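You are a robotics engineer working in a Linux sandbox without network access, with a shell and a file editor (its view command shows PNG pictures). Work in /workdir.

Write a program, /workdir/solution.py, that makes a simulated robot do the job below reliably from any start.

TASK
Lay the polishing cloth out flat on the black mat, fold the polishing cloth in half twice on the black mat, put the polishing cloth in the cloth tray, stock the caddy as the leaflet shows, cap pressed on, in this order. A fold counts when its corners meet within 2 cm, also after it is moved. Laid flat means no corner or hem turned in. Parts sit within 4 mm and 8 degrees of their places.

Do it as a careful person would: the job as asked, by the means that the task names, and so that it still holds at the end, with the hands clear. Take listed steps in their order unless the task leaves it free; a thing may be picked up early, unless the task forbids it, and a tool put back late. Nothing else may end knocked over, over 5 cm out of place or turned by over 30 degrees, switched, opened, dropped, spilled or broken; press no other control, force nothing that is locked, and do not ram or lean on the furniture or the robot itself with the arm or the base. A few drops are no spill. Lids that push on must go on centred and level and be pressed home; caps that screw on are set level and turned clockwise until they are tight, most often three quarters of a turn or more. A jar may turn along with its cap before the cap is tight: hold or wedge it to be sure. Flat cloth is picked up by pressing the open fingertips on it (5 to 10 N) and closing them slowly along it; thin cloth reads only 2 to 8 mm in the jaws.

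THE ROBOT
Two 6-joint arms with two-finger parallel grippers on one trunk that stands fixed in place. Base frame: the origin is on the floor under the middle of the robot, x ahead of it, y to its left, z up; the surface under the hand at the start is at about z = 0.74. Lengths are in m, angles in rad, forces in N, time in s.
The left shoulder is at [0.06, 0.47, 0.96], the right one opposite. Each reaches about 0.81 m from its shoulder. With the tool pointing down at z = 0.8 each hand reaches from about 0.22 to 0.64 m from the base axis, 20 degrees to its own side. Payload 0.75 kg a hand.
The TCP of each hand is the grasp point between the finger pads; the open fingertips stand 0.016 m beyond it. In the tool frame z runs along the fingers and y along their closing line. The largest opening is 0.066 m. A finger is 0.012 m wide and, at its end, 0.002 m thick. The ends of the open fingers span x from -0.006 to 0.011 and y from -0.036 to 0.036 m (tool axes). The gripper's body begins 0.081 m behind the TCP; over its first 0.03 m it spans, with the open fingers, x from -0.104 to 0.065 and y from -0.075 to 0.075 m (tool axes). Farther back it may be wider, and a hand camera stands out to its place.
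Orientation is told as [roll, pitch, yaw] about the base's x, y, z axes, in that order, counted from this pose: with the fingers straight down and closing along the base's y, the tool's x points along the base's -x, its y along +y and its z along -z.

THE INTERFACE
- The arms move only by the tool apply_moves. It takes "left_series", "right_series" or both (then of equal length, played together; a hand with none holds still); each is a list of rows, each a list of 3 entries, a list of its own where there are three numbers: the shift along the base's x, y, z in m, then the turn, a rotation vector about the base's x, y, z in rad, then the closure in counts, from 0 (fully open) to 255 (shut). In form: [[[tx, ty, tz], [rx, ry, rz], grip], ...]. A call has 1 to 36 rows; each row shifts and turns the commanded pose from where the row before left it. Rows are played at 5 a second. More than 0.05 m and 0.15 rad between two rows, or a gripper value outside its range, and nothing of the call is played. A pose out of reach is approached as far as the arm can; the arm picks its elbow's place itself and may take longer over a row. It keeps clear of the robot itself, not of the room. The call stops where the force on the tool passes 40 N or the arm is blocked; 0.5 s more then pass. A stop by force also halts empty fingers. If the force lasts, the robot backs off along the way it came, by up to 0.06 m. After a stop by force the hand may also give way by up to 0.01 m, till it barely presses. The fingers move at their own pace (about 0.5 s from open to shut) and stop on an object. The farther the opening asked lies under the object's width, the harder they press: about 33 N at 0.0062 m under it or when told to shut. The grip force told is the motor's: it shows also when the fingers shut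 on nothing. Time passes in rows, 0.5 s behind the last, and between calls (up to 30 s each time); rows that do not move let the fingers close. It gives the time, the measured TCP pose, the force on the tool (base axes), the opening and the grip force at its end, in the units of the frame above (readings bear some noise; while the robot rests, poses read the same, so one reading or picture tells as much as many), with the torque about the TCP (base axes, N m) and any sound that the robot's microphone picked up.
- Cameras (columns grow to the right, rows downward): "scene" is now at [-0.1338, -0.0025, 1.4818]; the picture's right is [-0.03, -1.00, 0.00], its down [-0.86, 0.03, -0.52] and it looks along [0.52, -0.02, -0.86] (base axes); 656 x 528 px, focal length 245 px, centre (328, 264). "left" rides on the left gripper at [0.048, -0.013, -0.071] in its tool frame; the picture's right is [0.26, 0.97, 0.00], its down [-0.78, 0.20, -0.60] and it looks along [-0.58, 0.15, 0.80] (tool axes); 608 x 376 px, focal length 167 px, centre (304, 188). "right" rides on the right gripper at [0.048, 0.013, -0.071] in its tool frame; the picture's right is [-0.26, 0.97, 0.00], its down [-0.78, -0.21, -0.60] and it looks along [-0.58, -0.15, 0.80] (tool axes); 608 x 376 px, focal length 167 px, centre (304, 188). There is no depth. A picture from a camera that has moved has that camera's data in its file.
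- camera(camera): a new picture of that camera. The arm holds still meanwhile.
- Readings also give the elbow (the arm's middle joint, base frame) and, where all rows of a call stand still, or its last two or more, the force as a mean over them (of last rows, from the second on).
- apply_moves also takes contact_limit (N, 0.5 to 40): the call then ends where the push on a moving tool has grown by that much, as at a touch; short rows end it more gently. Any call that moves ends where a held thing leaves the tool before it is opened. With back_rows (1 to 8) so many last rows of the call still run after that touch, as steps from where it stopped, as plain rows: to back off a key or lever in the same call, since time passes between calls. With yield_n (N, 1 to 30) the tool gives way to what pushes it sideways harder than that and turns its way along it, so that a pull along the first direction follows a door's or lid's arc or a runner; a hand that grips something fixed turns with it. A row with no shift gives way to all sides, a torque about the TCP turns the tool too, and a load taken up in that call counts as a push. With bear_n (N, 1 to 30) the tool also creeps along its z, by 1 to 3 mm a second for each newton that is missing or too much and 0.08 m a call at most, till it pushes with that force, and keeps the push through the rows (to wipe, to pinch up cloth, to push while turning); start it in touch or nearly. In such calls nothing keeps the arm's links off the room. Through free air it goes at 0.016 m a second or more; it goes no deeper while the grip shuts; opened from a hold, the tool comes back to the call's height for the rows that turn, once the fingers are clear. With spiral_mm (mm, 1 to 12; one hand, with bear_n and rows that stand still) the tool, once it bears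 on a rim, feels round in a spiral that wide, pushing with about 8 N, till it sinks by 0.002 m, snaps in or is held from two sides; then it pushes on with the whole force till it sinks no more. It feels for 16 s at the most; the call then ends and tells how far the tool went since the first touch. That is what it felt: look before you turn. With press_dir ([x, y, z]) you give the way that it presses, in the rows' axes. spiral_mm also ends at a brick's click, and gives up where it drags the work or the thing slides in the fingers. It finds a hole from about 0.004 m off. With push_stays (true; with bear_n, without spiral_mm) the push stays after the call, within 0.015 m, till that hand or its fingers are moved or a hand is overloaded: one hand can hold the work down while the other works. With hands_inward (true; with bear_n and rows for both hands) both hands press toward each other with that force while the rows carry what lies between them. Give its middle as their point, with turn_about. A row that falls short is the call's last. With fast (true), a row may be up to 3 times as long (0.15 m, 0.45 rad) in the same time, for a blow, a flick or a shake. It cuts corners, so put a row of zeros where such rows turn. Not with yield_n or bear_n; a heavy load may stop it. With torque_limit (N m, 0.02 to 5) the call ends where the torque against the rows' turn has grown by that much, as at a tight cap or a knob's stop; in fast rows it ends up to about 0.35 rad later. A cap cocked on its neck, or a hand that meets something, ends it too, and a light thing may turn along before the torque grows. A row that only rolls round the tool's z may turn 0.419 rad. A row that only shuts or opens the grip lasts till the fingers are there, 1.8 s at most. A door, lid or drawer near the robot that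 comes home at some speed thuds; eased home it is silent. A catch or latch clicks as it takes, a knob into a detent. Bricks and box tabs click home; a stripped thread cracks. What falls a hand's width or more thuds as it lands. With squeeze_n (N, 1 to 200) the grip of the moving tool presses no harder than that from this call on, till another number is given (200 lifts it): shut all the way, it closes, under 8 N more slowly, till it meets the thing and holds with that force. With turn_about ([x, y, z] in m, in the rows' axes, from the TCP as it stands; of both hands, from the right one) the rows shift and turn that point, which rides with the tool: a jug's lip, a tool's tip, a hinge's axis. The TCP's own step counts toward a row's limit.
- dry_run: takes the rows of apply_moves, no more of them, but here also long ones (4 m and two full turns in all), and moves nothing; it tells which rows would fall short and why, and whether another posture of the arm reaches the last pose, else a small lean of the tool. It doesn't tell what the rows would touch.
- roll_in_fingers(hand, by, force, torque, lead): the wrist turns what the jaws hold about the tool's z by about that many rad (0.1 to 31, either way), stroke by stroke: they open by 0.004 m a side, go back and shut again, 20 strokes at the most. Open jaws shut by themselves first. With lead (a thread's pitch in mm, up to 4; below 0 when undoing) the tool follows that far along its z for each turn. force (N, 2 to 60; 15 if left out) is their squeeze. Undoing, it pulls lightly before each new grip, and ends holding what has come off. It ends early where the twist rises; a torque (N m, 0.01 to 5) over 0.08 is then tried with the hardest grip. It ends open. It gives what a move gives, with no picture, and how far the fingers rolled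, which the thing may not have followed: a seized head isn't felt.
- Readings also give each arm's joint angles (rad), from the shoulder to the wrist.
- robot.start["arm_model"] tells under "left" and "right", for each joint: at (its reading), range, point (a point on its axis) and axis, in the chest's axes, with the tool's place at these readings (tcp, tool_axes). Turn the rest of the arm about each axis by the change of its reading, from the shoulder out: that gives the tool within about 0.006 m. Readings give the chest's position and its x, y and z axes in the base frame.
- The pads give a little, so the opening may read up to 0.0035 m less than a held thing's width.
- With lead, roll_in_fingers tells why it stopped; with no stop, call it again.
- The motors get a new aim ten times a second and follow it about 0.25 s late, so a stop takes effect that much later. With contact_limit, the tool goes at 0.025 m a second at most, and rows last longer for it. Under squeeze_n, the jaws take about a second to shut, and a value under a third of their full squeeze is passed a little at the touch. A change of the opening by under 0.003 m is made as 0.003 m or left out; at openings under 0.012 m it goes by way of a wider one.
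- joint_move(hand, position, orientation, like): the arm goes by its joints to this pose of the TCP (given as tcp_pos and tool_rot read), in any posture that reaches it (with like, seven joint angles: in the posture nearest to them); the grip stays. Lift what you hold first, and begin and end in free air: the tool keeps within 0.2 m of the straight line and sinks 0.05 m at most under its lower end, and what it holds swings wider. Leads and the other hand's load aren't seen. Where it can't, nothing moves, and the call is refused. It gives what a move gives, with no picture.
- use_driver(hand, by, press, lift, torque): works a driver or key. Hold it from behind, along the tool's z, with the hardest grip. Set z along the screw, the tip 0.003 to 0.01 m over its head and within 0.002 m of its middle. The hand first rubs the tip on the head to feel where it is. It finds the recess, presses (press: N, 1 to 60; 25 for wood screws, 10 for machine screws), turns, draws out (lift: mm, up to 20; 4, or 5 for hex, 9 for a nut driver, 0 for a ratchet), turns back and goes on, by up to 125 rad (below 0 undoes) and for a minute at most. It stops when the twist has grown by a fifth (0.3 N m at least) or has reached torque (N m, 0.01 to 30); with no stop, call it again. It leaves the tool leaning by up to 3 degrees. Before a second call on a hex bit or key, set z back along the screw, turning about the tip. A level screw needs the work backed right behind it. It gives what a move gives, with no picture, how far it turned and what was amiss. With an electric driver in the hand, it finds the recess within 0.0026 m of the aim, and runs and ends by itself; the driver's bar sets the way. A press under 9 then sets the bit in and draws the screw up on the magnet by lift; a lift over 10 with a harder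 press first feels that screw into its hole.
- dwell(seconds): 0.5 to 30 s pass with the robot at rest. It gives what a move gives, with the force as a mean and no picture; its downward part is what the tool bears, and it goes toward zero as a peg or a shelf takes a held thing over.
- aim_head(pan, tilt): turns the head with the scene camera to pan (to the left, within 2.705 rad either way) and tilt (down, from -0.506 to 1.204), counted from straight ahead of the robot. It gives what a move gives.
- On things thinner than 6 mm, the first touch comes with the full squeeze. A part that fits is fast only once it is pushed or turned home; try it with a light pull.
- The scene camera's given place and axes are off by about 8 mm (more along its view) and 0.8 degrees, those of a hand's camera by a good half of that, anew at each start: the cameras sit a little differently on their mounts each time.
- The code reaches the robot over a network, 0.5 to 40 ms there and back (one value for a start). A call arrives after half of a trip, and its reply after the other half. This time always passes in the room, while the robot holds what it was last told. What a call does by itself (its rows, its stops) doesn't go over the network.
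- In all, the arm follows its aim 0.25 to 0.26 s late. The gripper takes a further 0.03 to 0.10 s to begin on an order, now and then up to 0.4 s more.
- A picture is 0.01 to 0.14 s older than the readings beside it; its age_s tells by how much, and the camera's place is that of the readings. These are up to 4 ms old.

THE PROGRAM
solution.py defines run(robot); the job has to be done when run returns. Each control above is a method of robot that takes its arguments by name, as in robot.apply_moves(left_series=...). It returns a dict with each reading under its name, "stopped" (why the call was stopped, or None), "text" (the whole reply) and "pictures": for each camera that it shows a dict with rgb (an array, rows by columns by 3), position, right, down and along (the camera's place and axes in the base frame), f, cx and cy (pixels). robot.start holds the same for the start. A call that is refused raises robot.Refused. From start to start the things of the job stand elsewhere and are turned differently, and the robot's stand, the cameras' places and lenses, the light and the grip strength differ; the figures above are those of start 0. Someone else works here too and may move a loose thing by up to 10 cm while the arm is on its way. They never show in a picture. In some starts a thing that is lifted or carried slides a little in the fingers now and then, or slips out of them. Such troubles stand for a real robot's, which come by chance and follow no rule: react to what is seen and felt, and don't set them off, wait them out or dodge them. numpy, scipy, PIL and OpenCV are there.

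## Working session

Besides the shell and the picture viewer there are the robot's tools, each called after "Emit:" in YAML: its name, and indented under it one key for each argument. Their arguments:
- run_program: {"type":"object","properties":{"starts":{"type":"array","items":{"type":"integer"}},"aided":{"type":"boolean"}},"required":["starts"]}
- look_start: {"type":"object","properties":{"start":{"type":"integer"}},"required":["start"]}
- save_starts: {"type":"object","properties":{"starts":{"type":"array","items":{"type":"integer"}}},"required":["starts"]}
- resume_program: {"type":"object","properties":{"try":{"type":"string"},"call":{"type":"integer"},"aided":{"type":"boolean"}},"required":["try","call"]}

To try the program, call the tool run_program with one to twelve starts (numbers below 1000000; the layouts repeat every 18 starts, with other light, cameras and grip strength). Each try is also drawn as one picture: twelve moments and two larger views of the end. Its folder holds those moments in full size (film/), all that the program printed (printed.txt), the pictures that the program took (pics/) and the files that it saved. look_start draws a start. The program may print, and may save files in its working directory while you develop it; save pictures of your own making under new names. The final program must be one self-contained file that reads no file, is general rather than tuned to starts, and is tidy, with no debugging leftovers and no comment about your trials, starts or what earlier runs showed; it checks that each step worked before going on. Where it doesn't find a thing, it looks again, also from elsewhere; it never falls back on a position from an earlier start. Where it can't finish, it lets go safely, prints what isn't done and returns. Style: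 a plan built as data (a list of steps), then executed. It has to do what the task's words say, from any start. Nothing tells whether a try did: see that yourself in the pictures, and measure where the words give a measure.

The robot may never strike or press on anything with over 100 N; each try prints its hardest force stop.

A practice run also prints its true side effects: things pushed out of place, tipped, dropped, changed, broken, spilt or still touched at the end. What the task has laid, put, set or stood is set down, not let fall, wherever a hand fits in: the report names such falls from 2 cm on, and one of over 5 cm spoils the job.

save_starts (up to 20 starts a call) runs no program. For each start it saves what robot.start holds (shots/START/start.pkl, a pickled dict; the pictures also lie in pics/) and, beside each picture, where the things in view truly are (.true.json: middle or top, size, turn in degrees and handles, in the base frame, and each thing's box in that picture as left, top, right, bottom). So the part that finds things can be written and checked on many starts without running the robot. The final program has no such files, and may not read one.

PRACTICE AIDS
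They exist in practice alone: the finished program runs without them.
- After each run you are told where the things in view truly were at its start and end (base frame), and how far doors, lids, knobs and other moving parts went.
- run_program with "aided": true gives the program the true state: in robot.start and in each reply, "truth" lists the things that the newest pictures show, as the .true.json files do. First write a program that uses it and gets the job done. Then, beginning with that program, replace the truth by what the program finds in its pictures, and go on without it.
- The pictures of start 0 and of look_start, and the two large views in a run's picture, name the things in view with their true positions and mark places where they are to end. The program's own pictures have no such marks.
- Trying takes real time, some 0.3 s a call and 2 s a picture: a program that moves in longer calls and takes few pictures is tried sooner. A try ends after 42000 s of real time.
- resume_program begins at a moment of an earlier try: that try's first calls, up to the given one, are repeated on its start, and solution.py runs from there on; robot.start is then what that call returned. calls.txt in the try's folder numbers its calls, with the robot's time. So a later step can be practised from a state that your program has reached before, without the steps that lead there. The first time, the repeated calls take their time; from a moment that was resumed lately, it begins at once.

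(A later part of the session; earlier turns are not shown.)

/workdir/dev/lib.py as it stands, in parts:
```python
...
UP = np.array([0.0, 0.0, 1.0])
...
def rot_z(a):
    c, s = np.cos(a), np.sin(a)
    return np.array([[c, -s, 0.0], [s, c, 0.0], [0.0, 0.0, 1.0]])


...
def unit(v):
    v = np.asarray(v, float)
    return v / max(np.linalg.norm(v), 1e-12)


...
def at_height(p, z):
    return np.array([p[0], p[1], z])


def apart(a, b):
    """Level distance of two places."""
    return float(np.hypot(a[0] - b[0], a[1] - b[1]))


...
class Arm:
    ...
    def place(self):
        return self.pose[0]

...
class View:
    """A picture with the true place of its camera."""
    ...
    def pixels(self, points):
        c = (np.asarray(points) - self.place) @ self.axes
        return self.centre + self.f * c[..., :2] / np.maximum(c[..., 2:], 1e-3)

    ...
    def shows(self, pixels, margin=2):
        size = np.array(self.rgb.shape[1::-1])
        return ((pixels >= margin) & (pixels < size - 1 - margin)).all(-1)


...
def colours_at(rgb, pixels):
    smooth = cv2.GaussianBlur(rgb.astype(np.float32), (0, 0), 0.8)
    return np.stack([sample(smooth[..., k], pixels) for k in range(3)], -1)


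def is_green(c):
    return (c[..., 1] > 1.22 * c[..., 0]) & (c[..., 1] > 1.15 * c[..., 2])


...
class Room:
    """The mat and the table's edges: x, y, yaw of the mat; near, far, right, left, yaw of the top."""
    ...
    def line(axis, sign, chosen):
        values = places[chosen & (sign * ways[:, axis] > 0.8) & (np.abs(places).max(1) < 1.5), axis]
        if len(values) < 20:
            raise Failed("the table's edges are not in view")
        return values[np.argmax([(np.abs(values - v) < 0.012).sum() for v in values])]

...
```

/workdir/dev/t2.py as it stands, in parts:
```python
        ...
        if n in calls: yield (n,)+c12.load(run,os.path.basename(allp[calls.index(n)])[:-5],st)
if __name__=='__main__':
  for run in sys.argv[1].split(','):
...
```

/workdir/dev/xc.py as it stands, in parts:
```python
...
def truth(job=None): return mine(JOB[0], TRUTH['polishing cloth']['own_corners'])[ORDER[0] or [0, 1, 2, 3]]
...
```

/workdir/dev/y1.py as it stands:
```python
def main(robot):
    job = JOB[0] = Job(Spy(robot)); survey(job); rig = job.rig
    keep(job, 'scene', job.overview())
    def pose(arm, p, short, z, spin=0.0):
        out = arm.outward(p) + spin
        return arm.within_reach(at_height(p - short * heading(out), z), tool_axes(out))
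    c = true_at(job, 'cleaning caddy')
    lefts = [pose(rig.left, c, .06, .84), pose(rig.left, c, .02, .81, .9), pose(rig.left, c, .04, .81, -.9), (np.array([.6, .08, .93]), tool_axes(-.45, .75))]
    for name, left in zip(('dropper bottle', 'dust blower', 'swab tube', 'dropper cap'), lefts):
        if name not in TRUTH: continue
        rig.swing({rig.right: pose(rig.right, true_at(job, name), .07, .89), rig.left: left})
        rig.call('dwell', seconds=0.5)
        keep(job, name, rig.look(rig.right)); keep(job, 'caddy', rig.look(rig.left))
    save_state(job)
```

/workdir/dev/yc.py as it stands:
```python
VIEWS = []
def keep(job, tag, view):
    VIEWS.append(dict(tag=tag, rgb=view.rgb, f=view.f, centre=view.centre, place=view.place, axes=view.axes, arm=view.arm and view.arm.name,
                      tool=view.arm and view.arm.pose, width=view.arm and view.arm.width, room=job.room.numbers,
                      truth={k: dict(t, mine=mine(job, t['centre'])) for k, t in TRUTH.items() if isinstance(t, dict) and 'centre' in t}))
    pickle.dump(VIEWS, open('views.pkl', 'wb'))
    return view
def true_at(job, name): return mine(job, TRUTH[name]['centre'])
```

Emit:
run_program:
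  starts: [162,163,164,165,167,168,169,170,171,172,174,179]
  aided: true

```text
start 162: the program ran to its end; ended at 58 s after 53 calls; force stops 0; side effects: none; picture: runs/086_start162/film.png
truly, at the start (base frame, m): polishing cloth middle [0.363, 0.294, 0.754], its own corners [[0.311, 0.366, 0.741], [0.277, 0.201, 0.745], [0.458, 0.208, 0.755], [0.456, 0.375, 0.741]], 37% lying open; black mat top [0.455, -0.05, 0.742], turned -90.0 degrees; cloth tray top [0.365, -0.395, 0.744], turned -90.0 degrees; cleaning caddy middle [0.516, 0.227, 0.757], turned -81.0 degrees; dropper bottle middle [0.533, -0.288, 0.78], turned 96.0 degrees; dust blower middle [0.644, -0.338, 0.797], turned 45.0 degrees; swab tube middle [0.545, -0.378, 0.78], turned -37.0 degrees; dropper cap middle [0.367, -0.574, 0.75], turned 5.0 degrees; cloth tray middle [0.365, -0.395, 0.752], turned -90.0 degrees
truly, at the end (base frame, m): polishing cloth middle [0.363, 0.294, 0.754], its own corners [[0.311, 0.366, 0.741], [0.277, 0.201, 0.745], [0.458, 0.208, 0.755], [0.456, 0.375, 0.741]], 37% lying open; black mat top [0.455, -0.05, 0.742], turned -90.0 degrees; cloth tray top [0.365, -0.395, 0.744], turned -90.0 degrees; cleaning caddy middle [0.516, 0.227, 0.757], turned -81.0 degrees; dropper bottle middle [0.533, -0.288, 0.78], turned 96.0 degrees; dust blower middle [0.644, -0.338, 0.797], turned 45.0 degrees; swab tube middle [0.545, -0.378, 0.78], turned -37.0 degrees; dropper cap middle [0.367, -0.574, 0.75], turned 5.0 degrees; cloth tray middle [0.365, -0.395, 0.752], turned -90.0 degrees; leaflet middle [0.833, 0.037, 0.873], turned -92.0 degrees

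start 163: the program ran to its end; ended at 58 s after 53 calls; force stops 0; side effects: none; picture: runs/086_start163/film.png
truly, at the start (base frame, m): polishing cloth middle [0.363, 0.262, 0.742], its own corners [[0.219, 0.43, 0.741], [0.197, 0.129, 0.738], [0.5, 0.102, 0.744], [0.522, 0.401, 0.741]], 100% lying open; black mat top [0.455, -0.05, 0.742], turned -90.0 degrees; cloth tray top [0.397, -0.404, 0.744], turned -90.0 degrees; cleaning caddy middle [0.551, 0.267, 0.756], turned -114.0 degrees; dropper bottle middle [0.555, -0.472, 0.78], turned 18.0 degrees; dust blower middle [0.697, -0.512, 0.797], turned 58.0 degrees; swab tube middle [0.541, -0.601, 0.78], turned 134.0 degrees; dropper cap middle [0.569, -0.357, 0.75], turned -67.0 degrees; cloth tray middle [0.397, -0.404, 0.752], turned -90.0 degrees
truly, at the end (base frame, m): polishing cloth middle [0.363, 0.262, 0.742], its own corners [[0.219, 0.43, 0.741], [0.197, 0.129, 0.738], [0.5, 0.102, 0.744], [0.522, 0.401, 0.741]], 100% lying open; black mat top [0.455, -0.05, 0.742], turned -90.0 degrees; cloth tray top [0.397, -0.404, 0.744], turned -90.0 degrees; cleaning caddy middle [0.551, 0.267, 0.756], turned -114.0 degrees; dropper bottle middle [0.555, -0.472, 0.78], turned 18.0 degrees; dust blower middle [0.697, -0.512, 0.797], turned 58.0 degrees; swab tube middle [0.541, -0.601, 0.78], turned 134.0 degrees; dropper cap middle [0.569, -0.357, 0.75], turned -67.0 degrees; cloth tray middle [0.397, -0.404, 0.752], turned -90.0 degrees; leaflet middle [0.819, 0.251, 0.873], turned -81.0 degrees

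start 164: the program ran to its end; ended at 59 s after 53 calls; force stops 0; side effects: none; picture: runs/086_start164/film.png
truly, at the start (base frame, m): polishing cloth middle [0.363, 0.294, 0.754], its own corners [[0.311, 0.366, 0.741], [0.277, 0.201, 0.745], [0.458, 0.208, 0.755], [0.456, 0.375, 0.741]], 37% lying open; black mat top [0.455, -0.05, 0.742], turned -90.0 degrees; cloth tray top [0.396, -0.436, 0.744], turned -90.0 degrees; cleaning caddy middle [0.557, 0.181, 0.757], turned -103.0 degrees; dropper bottle middle [0.67, -0.318, 0.78], turned 177.0 degrees; dust blower middle [0.609, -0.573, 0.797], turned 76.0 degrees; swab tube middle [0.404, -0.581, 0.78], turned -71.0 degrees; dropper cap middle [0.636, -0.372, 0.75], turned -178.0 degrees; cloth tray middle [0.396, -0.436, 0.752], turned -90.0 degrees
truly, at the end (base frame, m): polishing cloth middle [0.363, 0.294, 0.754], its own corners [[0.311, 0.366, 0.741], [0.277, 0.201, 0.745], [0.458, 0.208, 0.755], [0.456, 0.375, 0.741]], 37% lying open; black mat top [0.455, -0.05, 0.742], turned -90.0 degrees; cloth tray top [0.396, -0.436, 0.744], turned -90.0 degrees; cleaning caddy middle [0.557, 0.181, 0.757], turned -103.0 degrees; dropper bottle middle [0.67, -0.318, 0.78], turned 177.0 degrees; dust blower middle [0.609, -0.573, 0.797], turned 76.0 degrees; swab tube middle [0.404, -0.581, 0.78], turned -71.0 degrees; dropper cap middle [0.636, -0.372, 0.75], turned -178.0 degrees; leaflet middle [0.783, 0.201, 0.873], turned -84.0 degrees; cloth tray middle [0.396, -0.436, 0.752], turned -90.0 degrees

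start 165: the program ran to its end; ended at 59 s after 53 calls; force stops 0; side effects: none; picture: runs/086_start165/film.png
truly, at the start (base frame, m): polishing cloth middle [0.396, 0.272, 0.743], its own corners [[0.224, 0.409, 0.741], [0.261, 0.109, 0.743], [0.56, 0.15, 0.751], [0.527, 0.436, 0.741]], 100% lying open; black mat top [0.455, -0.05, 0.742], turned -90.0 degrees; cloth tray top [0.388, -0.415, 0.744], turned -90.0 degrees; cleaning caddy middle [0.555, 0.283, 0.756], turned -100.0 degrees; dropper bottle middle [0.709, -0.347, 0.78], turned -117.0 degrees; dust blower middle [0.411, -0.589, 0.797], turned 131.0 degrees; swab tube middle [0.656, -0.523, 0.78], turned -160.0 degrees; dropper cap middle [0.55, -0.29, 0.75], turned 29.0 degrees; cloth tray middle [0.388, -0.415, 0.752], turned -90.0 degrees
truly, at the end (base frame, m): polishing cloth middle [0.396, 0.272, 0.743], its own corners [[0.224, 0.409, 0.741], [0.261, 0.109, 0.743], [0.56, 0.15, 0.751], [0.527, 0.436, 0.741]], 100% lying open; black mat top [0.455, -0.05, 0.742], turned -90.0 degrees; cloth tray top [0.388, -0.415, 0.744], turned -90.0 degrees; cleaning caddy middle [0.555, 0.283, 0.756], turned -100.0 degrees; dropper bottle middle [0.709, -0.347, 0.78], turned -117.0 degrees; dust blower middle [0.411, -0.589, 0.797], turned 131.0 degrees; swab tube middle [0.656, -0.523, 0.78], turned -160.0 degrees; dropper cap middle [0.55, -0.29, 0.75], turned 29.0 degrees; cloth tray middle [0.388, -0.415, 0.752], turned -90.0 degrees; leaflet middle [0.833, 0.198, 0.873], turned -92.0 degrees

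start 167: the program ran to its end; ended at 58 s after 53 calls; force stops 0; side effects: none; picture: runs/086_start167/film.png
truly, at the start (base frame, m): polishing cloth middle [0.409, 0.319, 0.741], its own corners [[0.254, 0.477, 0.741], [0.251, 0.175, 0.741], [0.555, 0.167, 0.742], [0.558, 0.467, 0.741]], 100% lying open; black mat top [0.455, -0.05, 0.742], turned -90.0 degrees; cloth tray top [0.38, -0.397, 0.744], turned -94.0 degrees; cleaning caddy middle [0.594, 0.324, 0.756], turned 98.0 degrees; dropper bottle middle [0.705, -0.269, 0.78], turned 14.0 degrees; dust blower middle [0.714, -0.375, 0.797], turned 174.0 degrees; swab tube middle [0.567, -0.531, 0.78], turned 108.0 degrees; dropper cap middle [0.612, -0.306, 0.75], turned 33.0 degrees; cloth tray middle [0.38, -0.397, 0.752], turned -94.0 degrees
truly, at the end (base frame, m): polishing cloth middle [0.409, 0.319, 0.741], its own corners [[0.254, 0.477, 0.741], [0.251, 0.175, 0.741], [0.555, 0.167, 0.742], [0.558, 0.467, 0.741]], 100% lying open; black mat top [0.455, -0.05, 0.742], turned -90.0 degrees; cloth tray top [0.38, -0.397, 0.744], turned -94.0 degrees; cleaning caddy middle [0.594, 0.324, 0.756], turned 98.0 degrees; dropper bottle middle [0.705, -0.269, 0.78], turned 14.0 degrees; dust blower middle [0.714, -0.375, 0.797], turned 174.0 degrees; swab tube middle [0.567, -0.531, 0.78], turned 108.0 degrees; dropper cap middle [0.612, -0.306, 0.75], turned 33.0 degrees; cloth tray middle [0.38, -0.397, 0.752], turned -94.0 degrees; leaflet middle [0.857, 0.046, 0.873], turned -85.0 degrees

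start 168: the program ran to its end; ended at 57 s after 53 calls; force stops 0; side effects: none; picture: runs/086_start168/film.png
truly, at the start (base frame, m): polishing cloth middle [0.333, 0.284, 0.739], its own corners [[0.195, 0.444, 0.712], [0.194, 0.141, 0.707], [0.476, 0.131, 0.744], [0.481, 0.433, 0.741]], 100% lying open; black mat top [0.455, -0.05, 0.742], turned -90.0 degrees; cloth tray top [0.365, -0.395, 0.744], turned -90.0 degrees; cleaning caddy middle [0.591, 0.314, 0.756], turned 40.0 degrees; dropper bottle middle [0.611, -0.399, 0.78], turned -141.0 degrees; dust blower middle [0.501, -0.579, 0.797], turned -57.0 degrees; swab tube middle [0.602, -0.299, 0.78], turned -66.0 degrees; dropper cap middle [0.647, -0.464, 0.75], turned -48.0 degrees; cloth tray middle [0.365, -0.395, 0.752], turned -90.0 degrees
truly, at the end (base frame, m): polishing cloth middle [0.333, 0.284, 0.739], its own corners [[0.195, 0.444, 0.712], [0.194, 0.141, 0.707], [0.476, 0.131, 0.744], [0.481, 0.433, 0.741]], 100% lying open; black mat top [0.455, -0.05, 0.742], turned -90.0 degrees; cloth tray top [0.365, -0.395, 0.744], turned -90.0 degrees; cleaning caddy middle [0.591, 0.314, 0.756], turned 40.0 degrees; dropper bottle middle [0.611, -0.399, 0.78], turned -141.0 degrees; dust blower middle [0.501, -0.579, 0.797], turned -57.0 degrees; swab tube middle [0.602, -0.299, 0.78], turned -66.0 degrees; dropper cap middle [0.647, -0.464, 0.75], turned -48.0 degrees; leaflet middle [0.849, 0.119, 0.873], turned -87.0 degrees; cloth tray middle [0.365, -0.395, 0.752], turned -90.0 degrees

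start 169: the program ran to its end; ended at 57 s after 53 calls; force stops 0; side effects: none; picture: runs/086_start169/film.png
truly, at the start (base frame, m): polishing cloth middle [0.383, 0.274, 0.742], its own corners [[0.263, 0.46, 0.741], [0.201, 0.164, 0.74], [0.495, 0.096, 0.744], [0.547, 0.388, 0.775]], 100% lying open; black mat top [0.455, -0.05, 0.742], turned -90.0 degrees; cloth tray top [0.373, -0.416, 0.744], turned -93.0 degrees; cleaning caddy middle [0.571, 0.316, 0.756], turned 100.0 degrees; dropper bottle middle [0.59, -0.338, 0.78], turned 133.0 degrees; dust blower middle [0.572, -0.589, 0.797], turned -32.0 degrees; swab tube middle [0.599, -0.509, 0.78], turned -102.0 degrees; dropper cap middle [0.652, -0.345, 0.75], turned -81.0 degrees; cloth tray middle [0.373, -0.416, 0.752], turned -93.0 degrees
truly, at the end (base frame, m): polishing cloth middle [0.383, 0.274, 0.742], its own corners [[0.263, 0.46, 0.741], [0.201, 0.164, 0.74], [0.495, 0.096, 0.744], [0.547, 0.388, 0.775]], 100% lying open; black mat top [0.455, -0.05, 0.742], turned -90.0 degrees; cloth tray top [0.373, -0.416, 0.744], turned -93.0 degrees; cleaning caddy middle [0.571, 0.316, 0.756], turned 100.0 degrees; dropper bottle middle [0.59, -0.338, 0.78], turned 133.0 degrees; dust blower middle [0.572, -0.589, 0.797], turned -32.0 degrees; swab tube middle [0.599, -0.509, 0.78], turned -102.0 degrees; dropper cap middle [0.652, -0.345, 0.75], turned -81.0 degrees; leaflet middle [0.817, 0.096, 0.873], turned -100.0 degrees; cloth tray middle [0.373, -0.416, 0.752], turned -93.0 degrees

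start 170: the program ran to its end; ended at 59 s after 53 calls; force stops 0; side effects: none; picture: runs/086_start170/film.png
truly, at the start (base frame, m): polishing cloth middle [0.363, 0.347, 0.741], its own corners [[0.224, 0.52, 0.741], [0.193, 0.219, 0.736], [0.493, 0.181, 0.742], [0.525, 0.482, 0.741]], 100% lying open; black mat top [0.455, -0.05, 0.742], turned -90.0 degrees; cloth tray top [0.375, -0.396, 0.744], turned -87.0 degrees; cleaning caddy middle [0.609, 0.339, 0.756], turned 52.0 degrees; dropper bottle middle [0.566, -0.418, 0.78], turned 56.0 degrees; dust blower middle [0.505, -0.565, 0.797], turned -72.0 degrees; swab tube middle [0.727, -0.376, 0.78], turned 8.0 degrees; dropper cap middle [0.556, -0.346, 0.75], turned 36.0 degrees; cloth tray middle [0.375, -0.396, 0.752], turned -87.0 degrees
truly, at the end (base frame, m): polishing cloth middle [0.363, 0.347, 0.741], its own corners [[0.224, 0.52, 0.741], [0.193, 0.219, 0.736], [0.493, 0.181, 0.742], [0.525, 0.482, 0.741]], 100% lying open; black mat top [0.455, -0.05, 0.742], turned -90.0 degrees; cloth tray top [0.375, -0.396, 0.744], turned -87.0 degrees; cleaning caddy middle [0.609, 0.339, 0.756], turned 52.0 degrees; dropper bottle middle [0.566, -0.418, 0.78], turned 56.0 degrees; dust blower middle [0.505, -0.565, 0.797], turned -72.0 degrees; swab tube middle [0.727, -0.376, 0.78], turned 8.0 degrees; dropper cap middle [0.556, -0.346, 0.75], turned 36.0 degrees; cloth tray middle [0.375, -0.396, 0.752], turned -87.0 degrees; leaflet middle [0.842, 0.198, 0.873], turned -81.0 degrees

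start 171: the program ran to its end; ended at 57 s after 53 calls; force stops 0; side effects: none; picture: runs/086_start171/film.png
truly, at the start (base frame, m): polishing cloth middle [0.35, 0.335, 0.74], its own corners [[0.223, 0.517, 0.741], [0.19, 0.22, 0.706], [0.468, 0.161, 0.743], [0.521, 0.458, 0.741]], 100% lying open; black mat top [0.455, -0.05, 0.742], turned -90.0 degrees; cloth tray top [0.394, -0.402, 0.744], turned -95.0 degrees; cleaning caddy middle [0.578, 0.24, 0.756], turned -138.0 degrees; dropper bottle middle [0.579, -0.333, 0.78], turned -178.0 degrees; dust blower middle [0.579, -0.467, 0.797], turned 62.0 degrees; swab tube middle [0.652, -0.556, 0.78], turned -134.0 degrees; dropper cap middle [0.582, -0.547, 0.75], turned -125.0 degrees; cloth tray middle [0.394, -0.402, 0.752], turned -95.0 degrees
truly, at the end (base frame, m): polishing cloth middle [0.35, 0.335, 0.74], its own corners [[0.223, 0.517, 0.741], [0.19, 0.22, 0.706], [0.468, 0.161, 0.743], [0.521, 0.458, 0.741]], 100% lying open; black mat top [0.455, -0.05, 0.742], turned -90.0 degrees; cloth tray top [0.394, -0.402, 0.744], turned -95.0 degrees; cleaning caddy middle [0.578, 0.24, 0.756], turned -138.0 degrees; dropper bottle middle [0.579, -0.333, 0.78], turned -178.0 degrees; dust blower middle [0.579, -0.467, 0.797], turned 62.0 degrees; swab tube middle [0.652, -0.556, 0.78], turned -134.0 degrees; dropper cap middle [0.582, -0.547, 0.75], turned -125.0 degrees; leaflet middle [0.813, 0.086, 0.873], turned -88.0 degrees; cloth tray middle [0.394, -0.402, 0.752], turned -95.0 degrees

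start 172: the program ran to its end; ended at 58 s after 53 calls; force stops 0; side effects: none; picture: runs/086_start172/film.png
truly, at the start (base frame, m): polishing cloth middle [0.418, 0.292, 0.743], its own corners [[0.298, 0.476, 0.741], [0.238, 0.181, 0.741], [0.534, 0.117, 0.744], [0.588, 0.389, 0.744]], 100% lying open; black mat top [0.455, -0.05, 0.742], turned -90.0 degrees; cloth tray top [0.408, -0.408, 0.744], turned -95.0 degrees; cleaning caddy middle [0.598, 0.298, 0.756], turned 126.0 degrees; dropper bottle middle [0.617, -0.411, 0.78], turned 164.0 degrees; dust blower middle [0.481, -0.591, 0.797], turned -20.0 degrees; swab tube middle [0.666, -0.576, 0.78], turned 98.0 degrees; dropper cap middle [0.685, -0.323, 0.75], turned 83.0 degrees; cloth tray middle [0.408, -0.408, 0.752], turned -95.0 degrees
truly, at the end (base frame, m): polishing cloth middle [0.418, 0.292, 0.743], its own corners [[0.298, 0.476, 0.741], [0.238, 0.181, 0.741], [0.534, 0.117, 0.744], [0.588, 0.389, 0.744]], 100% lying open; black mat top [0.455, -0.05, 0.742], turned -90.0 degrees; cloth tray top [0.408, -0.408, 0.744], turned -95.0 degrees; cleaning caddy middle [0.598, 0.298, 0.756], turned 126.0 degrees; dropper bottle middle [0.617, -0.411, 0.78], turned 164.0 degrees; dust blower middle [0.481, -0.591, 0.797], turned -20.0 degrees; swab tube middle [0.666, -0.576, 0.78], turned 98.0 degrees; dropper cap middle [0.685, -0.323, 0.75], turned 83.0 degrees; leaflet middle [0.824, 0.108, 0.873], turned -88.0 degrees; cloth tray middle [0.408, -0.408, 0.752], turned -95.0 degrees

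start 174: the program ran to its end; ended at 59 s after 53 calls; force stops 0; side effects: none; picture: runs/086_start174/film.png
truly, at the start (base frame, m): polishing cloth middle [0.349, 0.283, 0.74], its own corners [[0.189, 0.424, 0.716], [0.208, 0.123, 0.741], [0.51, 0.147, 0.742], [0.481, 0.448, 0.741]], 100% lying open; black mat top [0.455, -0.1, 0.742], turned -90.0 degrees; cloth tray top [0.368, -0.452, 0.744], turned -88.0 degrees; cleaning caddy middle [0.593, 0.322, 0.756], turned -171.0 degrees; dropper bottle middle [0.646, -0.459, 0.78], turned 123.0 degrees; dust blower middle [0.528, -0.578, 0.797], turned 176.0 degrees; swab tube middle [0.45, -0.627, 0.78], turned -31.0 degrees; cloth tray middle [0.368, -0.452, 0.752], turned -88.0 degrees
truly, at the end (base frame, m): polishing cloth middle [0.349, 0.283, 0.74], its own corners [[0.189, 0.424, 0.716], [0.208, 0.123, 0.741], [0.51, 0.147, 0.742], [0.481, 0.448, 0.741]], 100% lying open; black mat top [0.455, -0.1, 0.742], turned -90.0 degrees; cloth tray top [0.368, -0.452, 0.744], turned -88.0 degrees; cleaning caddy middle [0.593, 0.322, 0.756], turned -171.0 degrees; dropper bottle middle [0.646, -0.459, 0.78], turned 123.0 degrees; dust blower middle [0.528, -0.578, 0.797], turned 176.0 degrees; swab tube middle [0.45, -0.627, 0.78], turned -31.0 degrees; dropper cap middle [0.686, -0.524, 0.75], turned -96.0 degrees; leaflet middle [0.828, 0.015, 0.873], turned -98.0 degrees; cloth tray middle [0.368, -0.452, 0.752], turned -88.0 degrees

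start 179: the program ran to its end; ended at 58 s after 53 calls; force stops 0; side effects: none; picture: runs/086_start179/film.png
truly, at the start (base frame, m): polishing cloth middle [0.363, 0.294, 0.754], its own corners [[0.311, 0.366, 0.741], [0.277, 0.201, 0.745], [0.458, 0.208, 0.755], [0.456, 0.375, 0.741]], 37% lying open; black mat top [0.455, -0.05, 0.742], turned -90.0 degrees; cloth tray top [0.405, -0.427, 0.744], turned -105.0 degrees; cleaning caddy middle [0.559, 0.204, 0.757], turned 107.0 degrees; dropper bottle middle [0.753, -0.406, 0.78], turned -103.0 degrees; dust blower middle [0.599, -0.289, 0.797], turned 49.0 degrees; swab tube middle [0.665, -0.5, 0.78], turned 71.0 degrees; dropper cap middle [0.749, -0.347, 0.75], turned 21.0 degrees; cloth tray middle [0.405, -0.427, 0.752], turned -105.0 degrees
truly, at the end (base frame, m): polishing cloth middle [0.363, 0.294, 0.754], its own corners [[0.311, 0.366, 0.741], [0.277, 0.201, 0.745], [0.458, 0.208, 0.755], [0.456, 0.375, 0.741]], 37% lying open; black mat top [0.455, -0.05, 0.742], turned -90.0 degrees; cloth tray top [0.405, -0.427, 0.744], turned -105.0 degrees; cleaning caddy middle [0.559, 0.204, 0.757], turned 107.0 degrees; dropper bottle middle [0.753, -0.406, 0.78], turned -103.0 degrees; dust blower middle [0.599, -0.289, 0.797], turned 49.0 degrees; swab tube middle [0.665, -0.5, 0.78], turned 71.0 degrees; dropper cap middle [0.749, -0.347, 0.75], turned 21.0 degrees; leaflet middle [0.83, 0.125, 0.873], turned -103.0 degrees; cloth tray middle [0.405, -0.427, 0.752], turned -105.0 degrees
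```

```bash
cd /workdir; cat > dev/vw.py <<'E'
import pickle,sys,glob,cv2,numpy as np
sys.path.insert(0,'/workdir/dev')
import lib
from lib import *
np.set_printoptions(precision=4, suppress=True, linewidth=170)
def mm(v): return (np.asarray(v) * 1e3).round(1).tolist()
def load(run):
    out=[]
    for d in pickle.load(open(f'/workdir/runs/{run}/views.pkl','rb')):
        v=View.__new__(View); v.__dict__.update(d); v.room=Room(d['room']); out.append(v)
    return out
def crop(v,p,half,size=300):
    u,w=v.pixels(p); r=v.f*half/((p-v.place)@v.axes[:,2])
    M=np.array([[size/2/r,0,size/2-u*size/2/r],[0,size/2/r,size/2-w*size/2/r]])
    return cv2.warpAffine(v.rgb[...,::-1].copy(),M,(size,size),flags=cv2.INTER_CUBIC),M
def sheet(ims,cols,name='a'):
    ims=list(ims)+[np.zeros_like(ims[0])]*(-len(ims)%cols)
    cv2.imwrite(f'/workdir/v/{name}.png',np.vstack([np.hstack(ims[i:i+cols]) for i in range(0,len(ims),cols)]))
E
python3 - <<'E'
import sys; sys.path.insert(0,'/workdir/dev')
from vw import *
ims=[]
for s in (162,168,170):
    V=load(f'086_start{s}')
    for v in V:
        if v.arm=='right': ims.append(crop(v,v.truth[v.tag]['mine'],.07)[0])
    v=[v for v in V if v.arm=='left'][1]; ims.append(crop(v,v.truth['cleaning caddy']['mine'],.1)[0])
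sheet(ims,5)
ims=[]
for s in (162,168,171,179):
    V=load(f'086_start{s}'); v=V[-1]; ims.append(crop(v,v.truth['leaflet']['mine'],.19,600)[0])
sheet(ims,2,'b')
E
```

```text
(no output)
```

View /workdir/v/a.png

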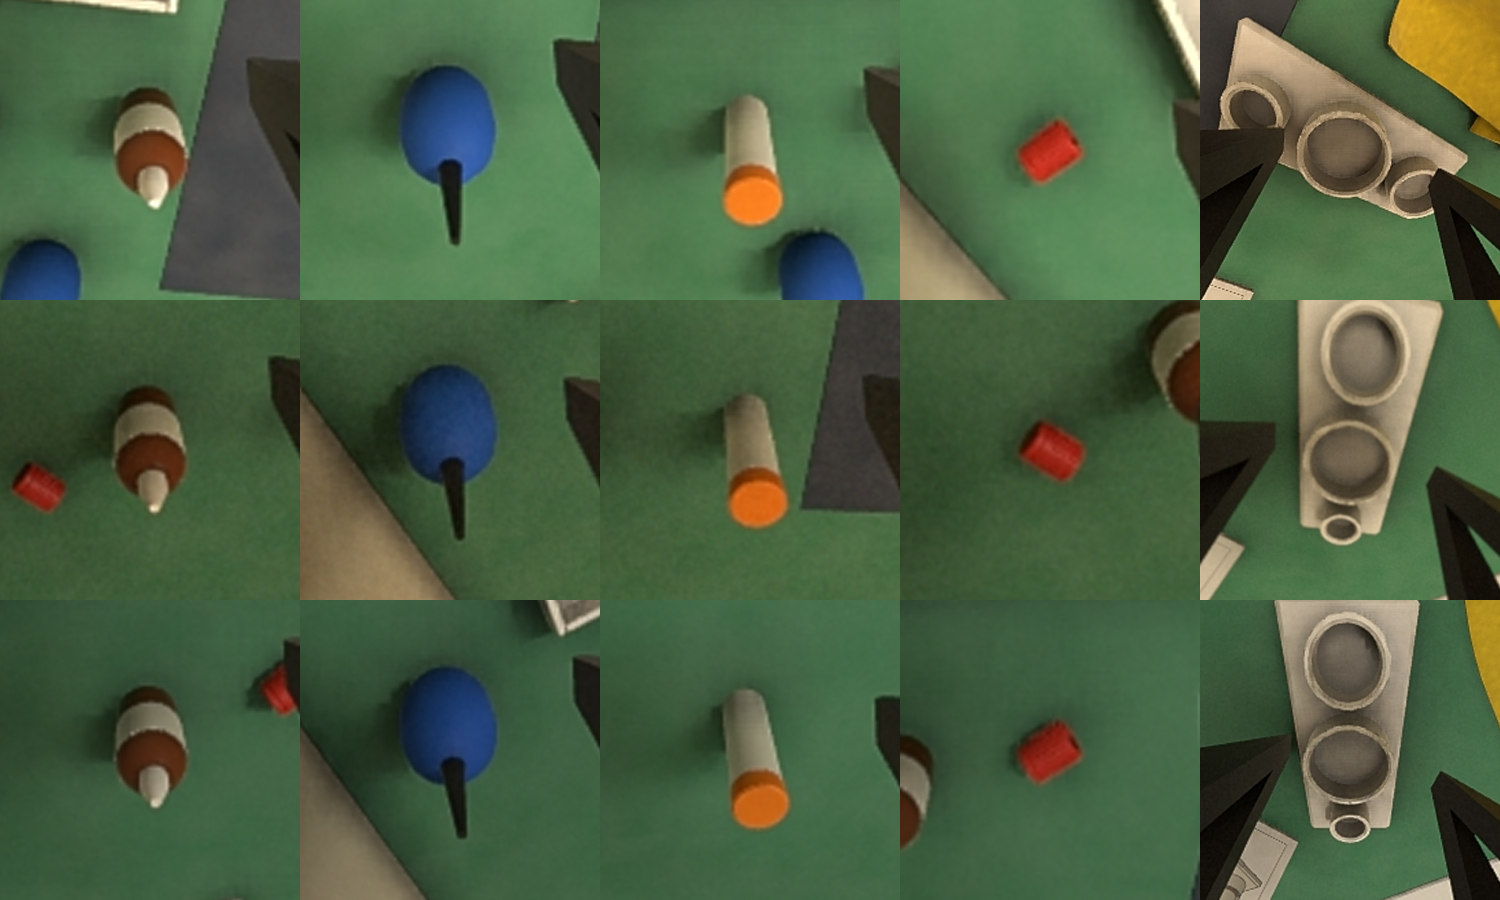

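View /workdir/v/b.png

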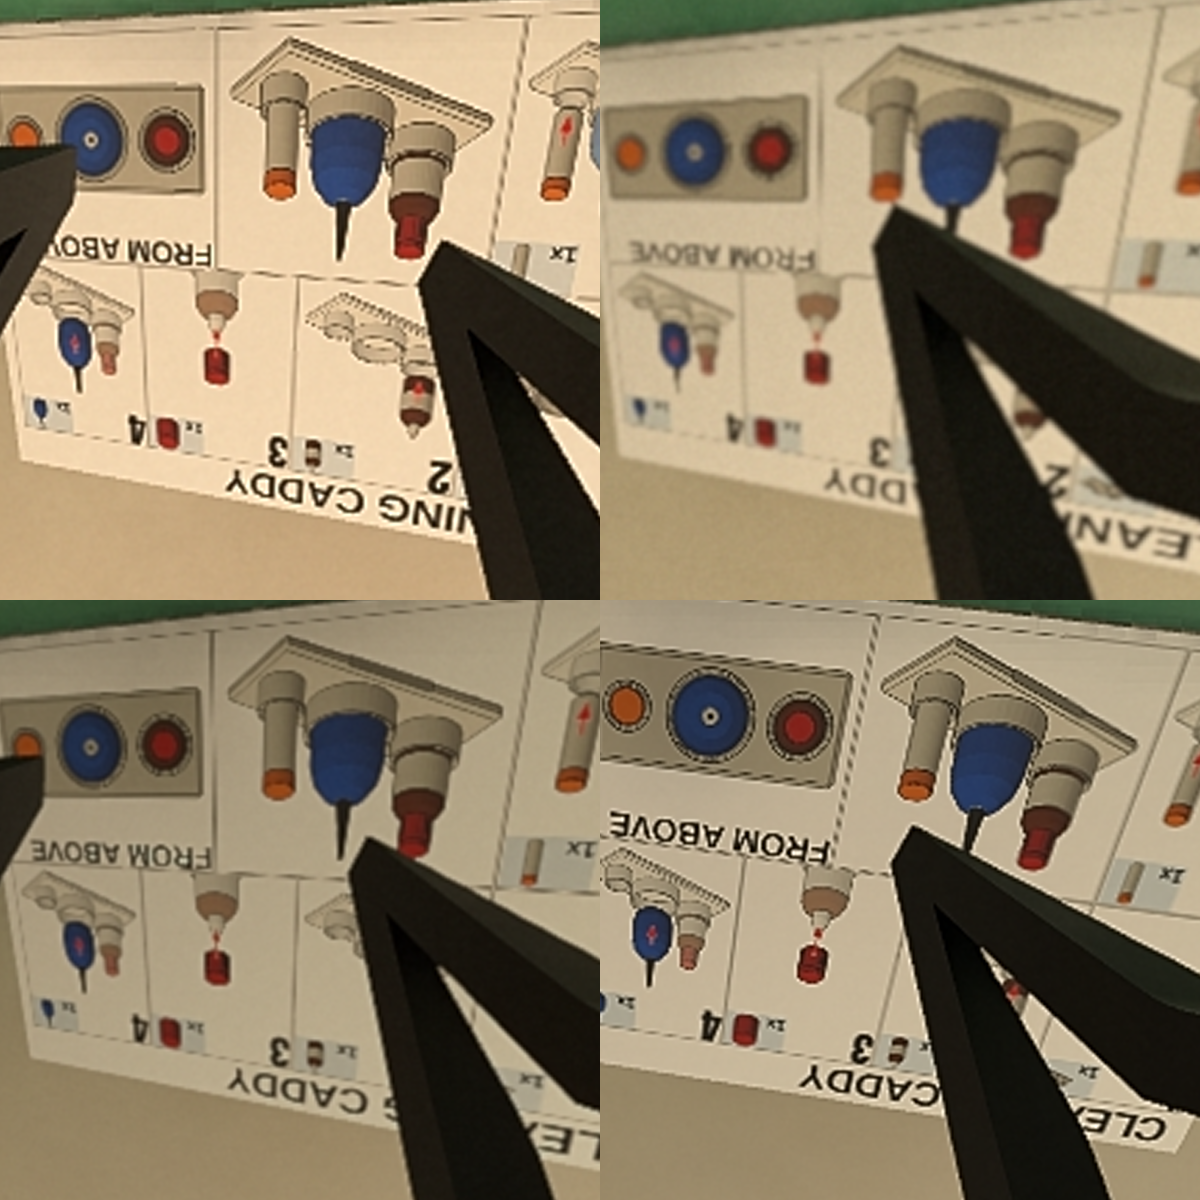

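```bash
cd /workdir; python3 - <<'E'
import sys; sys.path.insert(0,'/workdir/dev')
from vw import *
ims=[]
V=load('086_start168'); L=[v for v in V if v.arm=='left'][:3]
for v in L:
  for z in (.746,.760,.772):
    t=v.truth['cleaning caddy']; c=t['mine']; R=rot_z(np.radians(t['yaw']))
    a,b=np.meshgrid(np.arange(-.09,.09,.00036),np.arange(-.045,.045,.00036))
    P=at_height(c,z)+np.dstack([a,b,0*a])@R.T
    im=cv2.remap(v.rgb[...,::-1].copy(),v.pixels(P).astype(np.float32),None,cv2.INTER_CUBIC)
    for k in range(-8,9): x=int((k*.01+.09)/.00036); cv2.line(im,(x,120),(x,130),(0,0,255),1)
    cv2.putText(im,str(z),(4,14),0,.5,(0,0,255)); ims.append(im)
sheet(ims,3)
E
```

```text
(no output)
```

View /workdir/v/a.png

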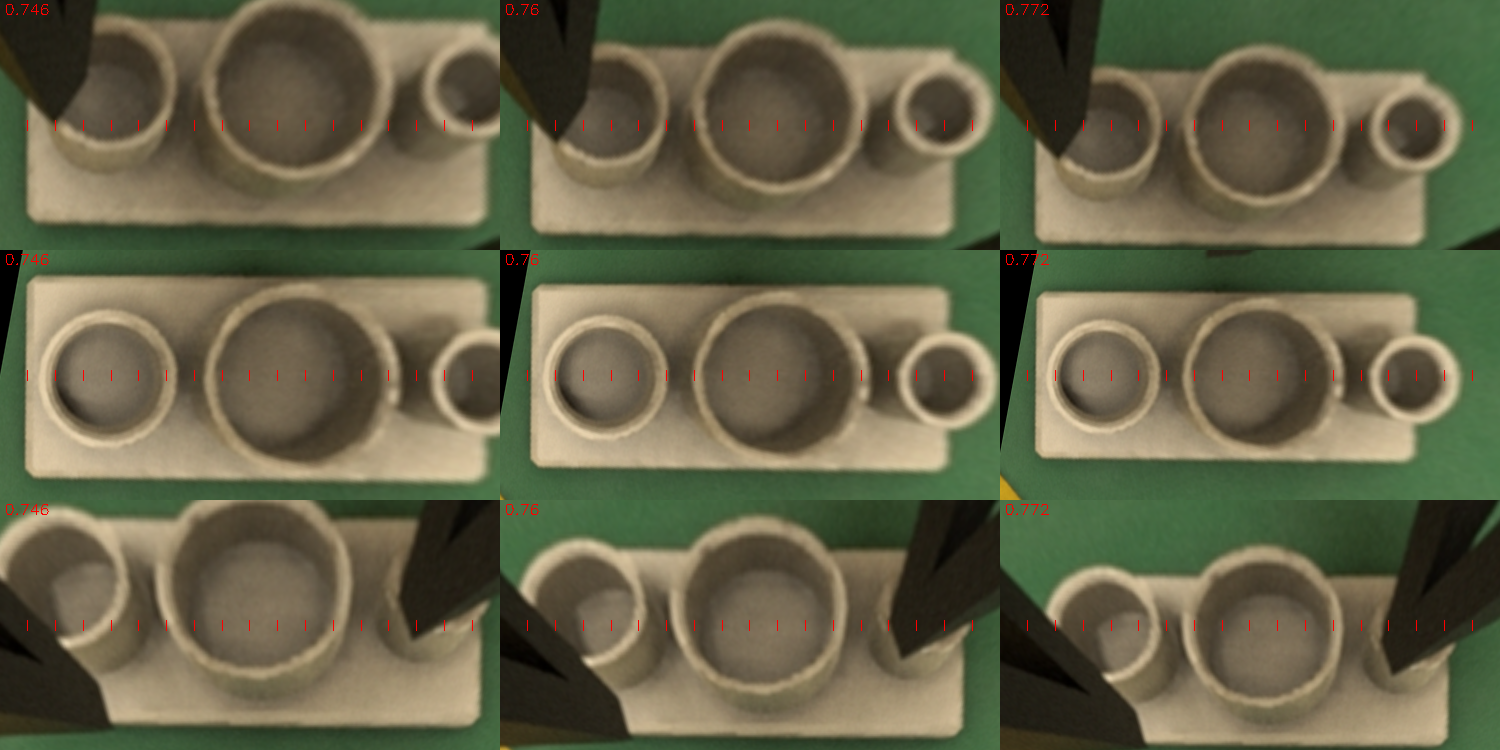

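```bash
cd /workdir; python3 - <<'E'
import sys; sys.path.insert(0,'/workdir/dev')
from vw import *
S=(162,163,164,165,167,168,169,170,171,172,174,179)
for s in S:
    V=load(f'086_start{s}'); out=[]
    for v in V:
        if v.arm!='right': continue
        c=v.truth[v.tag]['mine']; tow=unit(at_height(v.place-c,0))
        pts={'dropper bottle':[at_height(c,.74+.052)+.012*tow, at_height(c,.74+.006)+.0155*tow],'dust blower':[at_height(c,.74+.05)+.021*tow],'swab tube':[at_height(c,.821),at_height(c,.814)+.0115*tow],'dropper cap':[c+.01*unit(v.place-c)]}[v.tag]
        g=np.median(v.rgb[is_green(v.rgb.astype(float))],0)
        if v.tag=='dropper bottle': out.append('green %s'%g.astype(int).tolist())
        out+= [v.tag[-4:]+str(colours_at(v.rgb,v.pixels(p)[None])[0].astype(int).tolist()) for p in pts]
    print(s,*out)
ims=[]
for s in (162,170,179):
    V=load(f'086_start{s}')
    for n in ('dropper bottle','dust blower','swab tube','dropper cap'):
        c=V[-1].truth[n]['mine']
        ok=[v for v in V if v.arm=='right' and v.shows(v.pixels(c),25)]
        v=min(ok,key=lambda v:(v.place[2]-c[2])/apart(v.place,c)); ims.append(crop(v,c,.075)[0])
    ims.append(crop(V[0],np.array([.62,-.42,.77]),.22)[0])
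sheet(ims,5)
E
```

```text
162 green [74, 112, 73] ttle[100, 53, 24] ttle[45, 46, 24] ower[33, 68, 121] tube[251, 128, 31] tube[160, 95, 44]  cap[190, 47, 30]
163 green [63, 96, 61] ttle[83, 43, 20] ttle[33, 32, 15] ower[26, 54, 96] tube[148, 70, 15] tube[116, 64, 21]  cap[177, 46, 31]
164 green [65, 95, 59] ttle[77, 36, 11] ttle[37, 28, 9] ower[31, 62, 107] tube[207, 98, 18] tube[159, 93, 44]  cap[159, 44, 30]
165 green [74, 113, 70] ttle[77, 38, 10] ttle[44, 39, 17] ower[26, 58, 101] tube[223, 110, 23] tube[156, 89, 34]  cap[186, 50, 35]
167 green [66, 96, 60] ttle[78, 37, 12] ttle[36, 28, 10] ower[27, 54, 94] tube[191, 90, 16] tube[136, 76, 32]  cap[158, 38, 23]
168 green [59, 85, 52] ttle[68, 31, 10] ttle[37, 35, 16] ower[26, 54, 93] tube[217, 102, 22] tube[119, 65, 24]  cap[163, 52, 39]
169 green [53, 83, 54] ttle[66, 34, 14] ttle[35, 37, 18] ower[24, 54, 97] tube[163, 80, 16] tube[115, 77, 42]  cap[137, 34, 21]
170 green [57, 89, 60] ttle[71, 37, 16] ttle[34, 30, 12] ower[23, 51, 96] tube[199, 99, 22] tube[121, 67, 22]  cap[144, 35, 24]
171 green [69, 103, 63] ttle[91, 46, 20] ttle[39, 38, 15] ower[28, 57, 98] tube[200, 95, 18] tube[147, 91, 42]  cap[151, 34, 19]
172 green [68, 100, 63] ttle[84, 43, 18] ttle[43, 33, 11] ower[31, 61, 107] tube[189, 90, 18] tube[149, 79, 24]  cap[170, 39, 22]
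174 green [77, 116, 79] ttle[93, 47, 20] ttle[46, 35, 14] ower[38, 73, 136] tube[191, 92, 20] tube[158, 82, 26]  cap[174, 41, 27]
179 green [67, 100, 63] ttle[77, 38, 12] ttle[38, 25, 7] ower[28, 55, 95] tube[188, 89, 17] tube[134, 66, 12]  cap[142, 34, 20]
```

View /workdir/v/a.png

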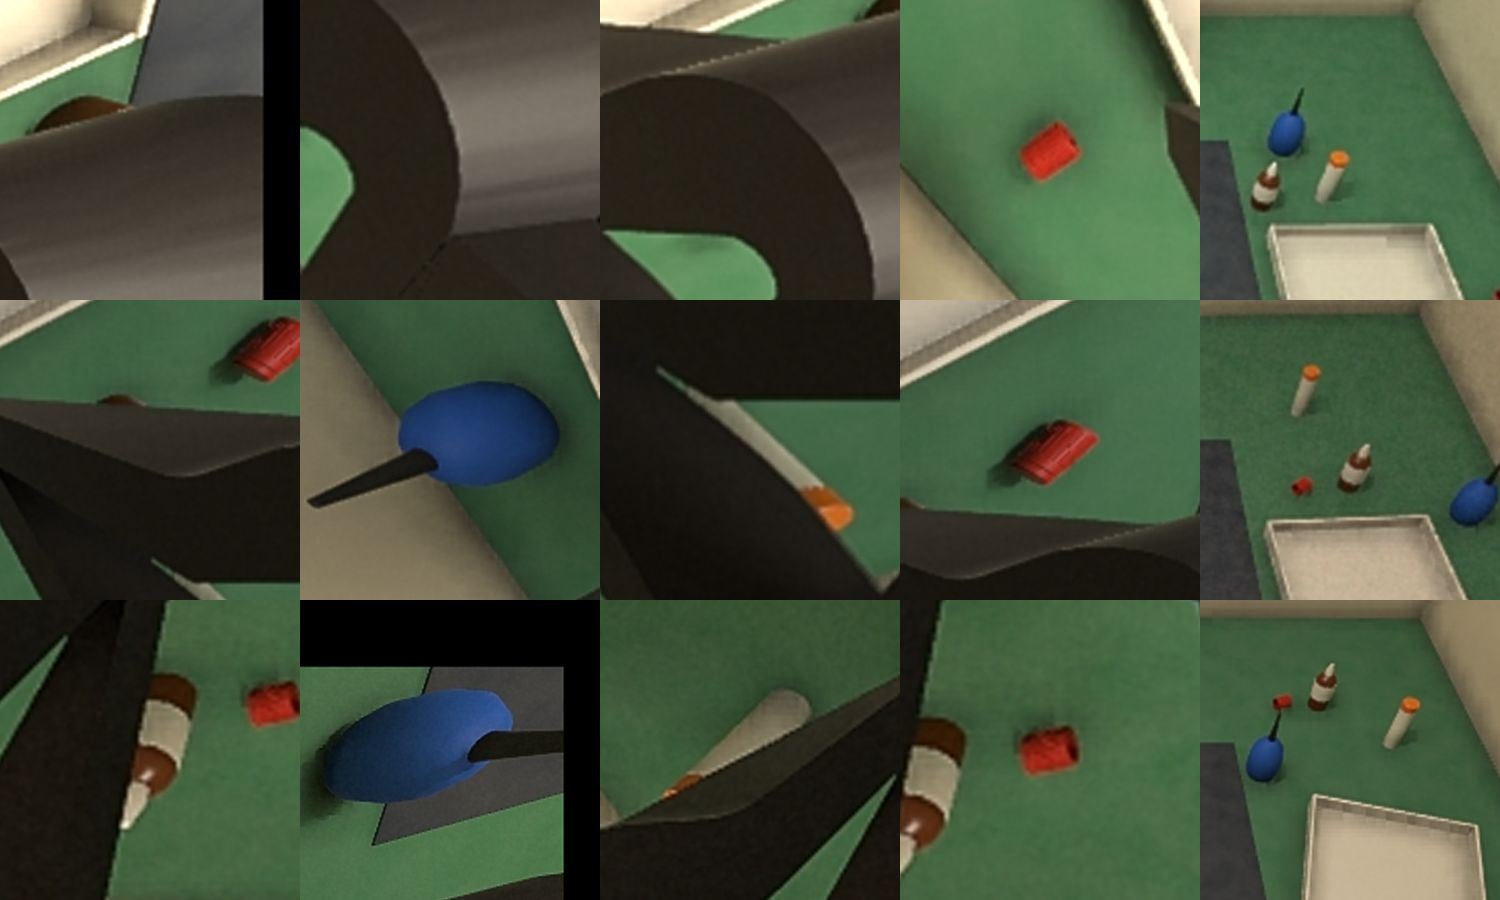

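```bash
cd /workdir; cat > dev/p1.py <<'E'
import sys; sys.path.insert(0,'/workdir/dev')
from vw import *
S=(162,163,164,165,167,168,169,170,171,172,174,179)
def rings(prof,foot,axis,n=48):
    u=unit(np.cross(axis,[.6,.8,0] if abs(axis[2])>.7 else UP)); w=np.cross(axis,u); a=np.linspace(0,2*np.pi,n)
    return np.array([foot+z*axis+r*(np.outer(np.cos(a),u)+np.outer(np.sin(a),w)) for z,r in prof])
PROF={'dropper bottle':[(0,.015),(.010,.015),(.038,.015),(.046,.015),(.058,.0075),(.066,.0065),(.08,.002)],
'dust blower':[(0,.010),(.006,.016),(.016,.021),(.032,.023),(.048,.021),(.06,.015),(.068,.005),(.115,.002)],
'swab tube':[(0,.0105),(.07,.0115),(.081,.0115)]}
if __name__=='__main__':
  ims=[]
  for n,prof in PROF.items():
    c=[]
    for s in S:
        for v in load(f'086_start{s}'):
            if v.arm=='right':
                p=v.truth[n]['mine']; rg=rings(prof,at_height(p,.74),UP); px=v.pixels(rg.reshape(-1,3))
                if v.shows(px).all() and (v.rgb[px[:,1].astype(int),px[:,0].astype(int)].max(1)<45).mean()<(.22 if 'blow' in n else .1):
                    c.append(((v.place[2]-p[2])/apart(v.place,p),s,v,p,rg))
    c.sort(key=lambda c:c[0])
    for e,s,v,p,rg in c[:4]:
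        im,M=crop(v,p,.065,380); im=cv2.convertScaleAbs(im,alpha=1.5)
        for r in rg:
            q=v.pixels(r)@M[:,:2].T+M[:,2]
            for a in q[::2]: cv2.circle(im,tuple(np.round(a).astype(int)),1,(0,255,255),-1)
        cv2.putText(im,'%d %.2f'%(s,e),(4,14),0,.5,(255,255,255)); ims.append(im)
  sheet(ims,4)
E
python3 dev/p1.py
```

```text
(no output)
```

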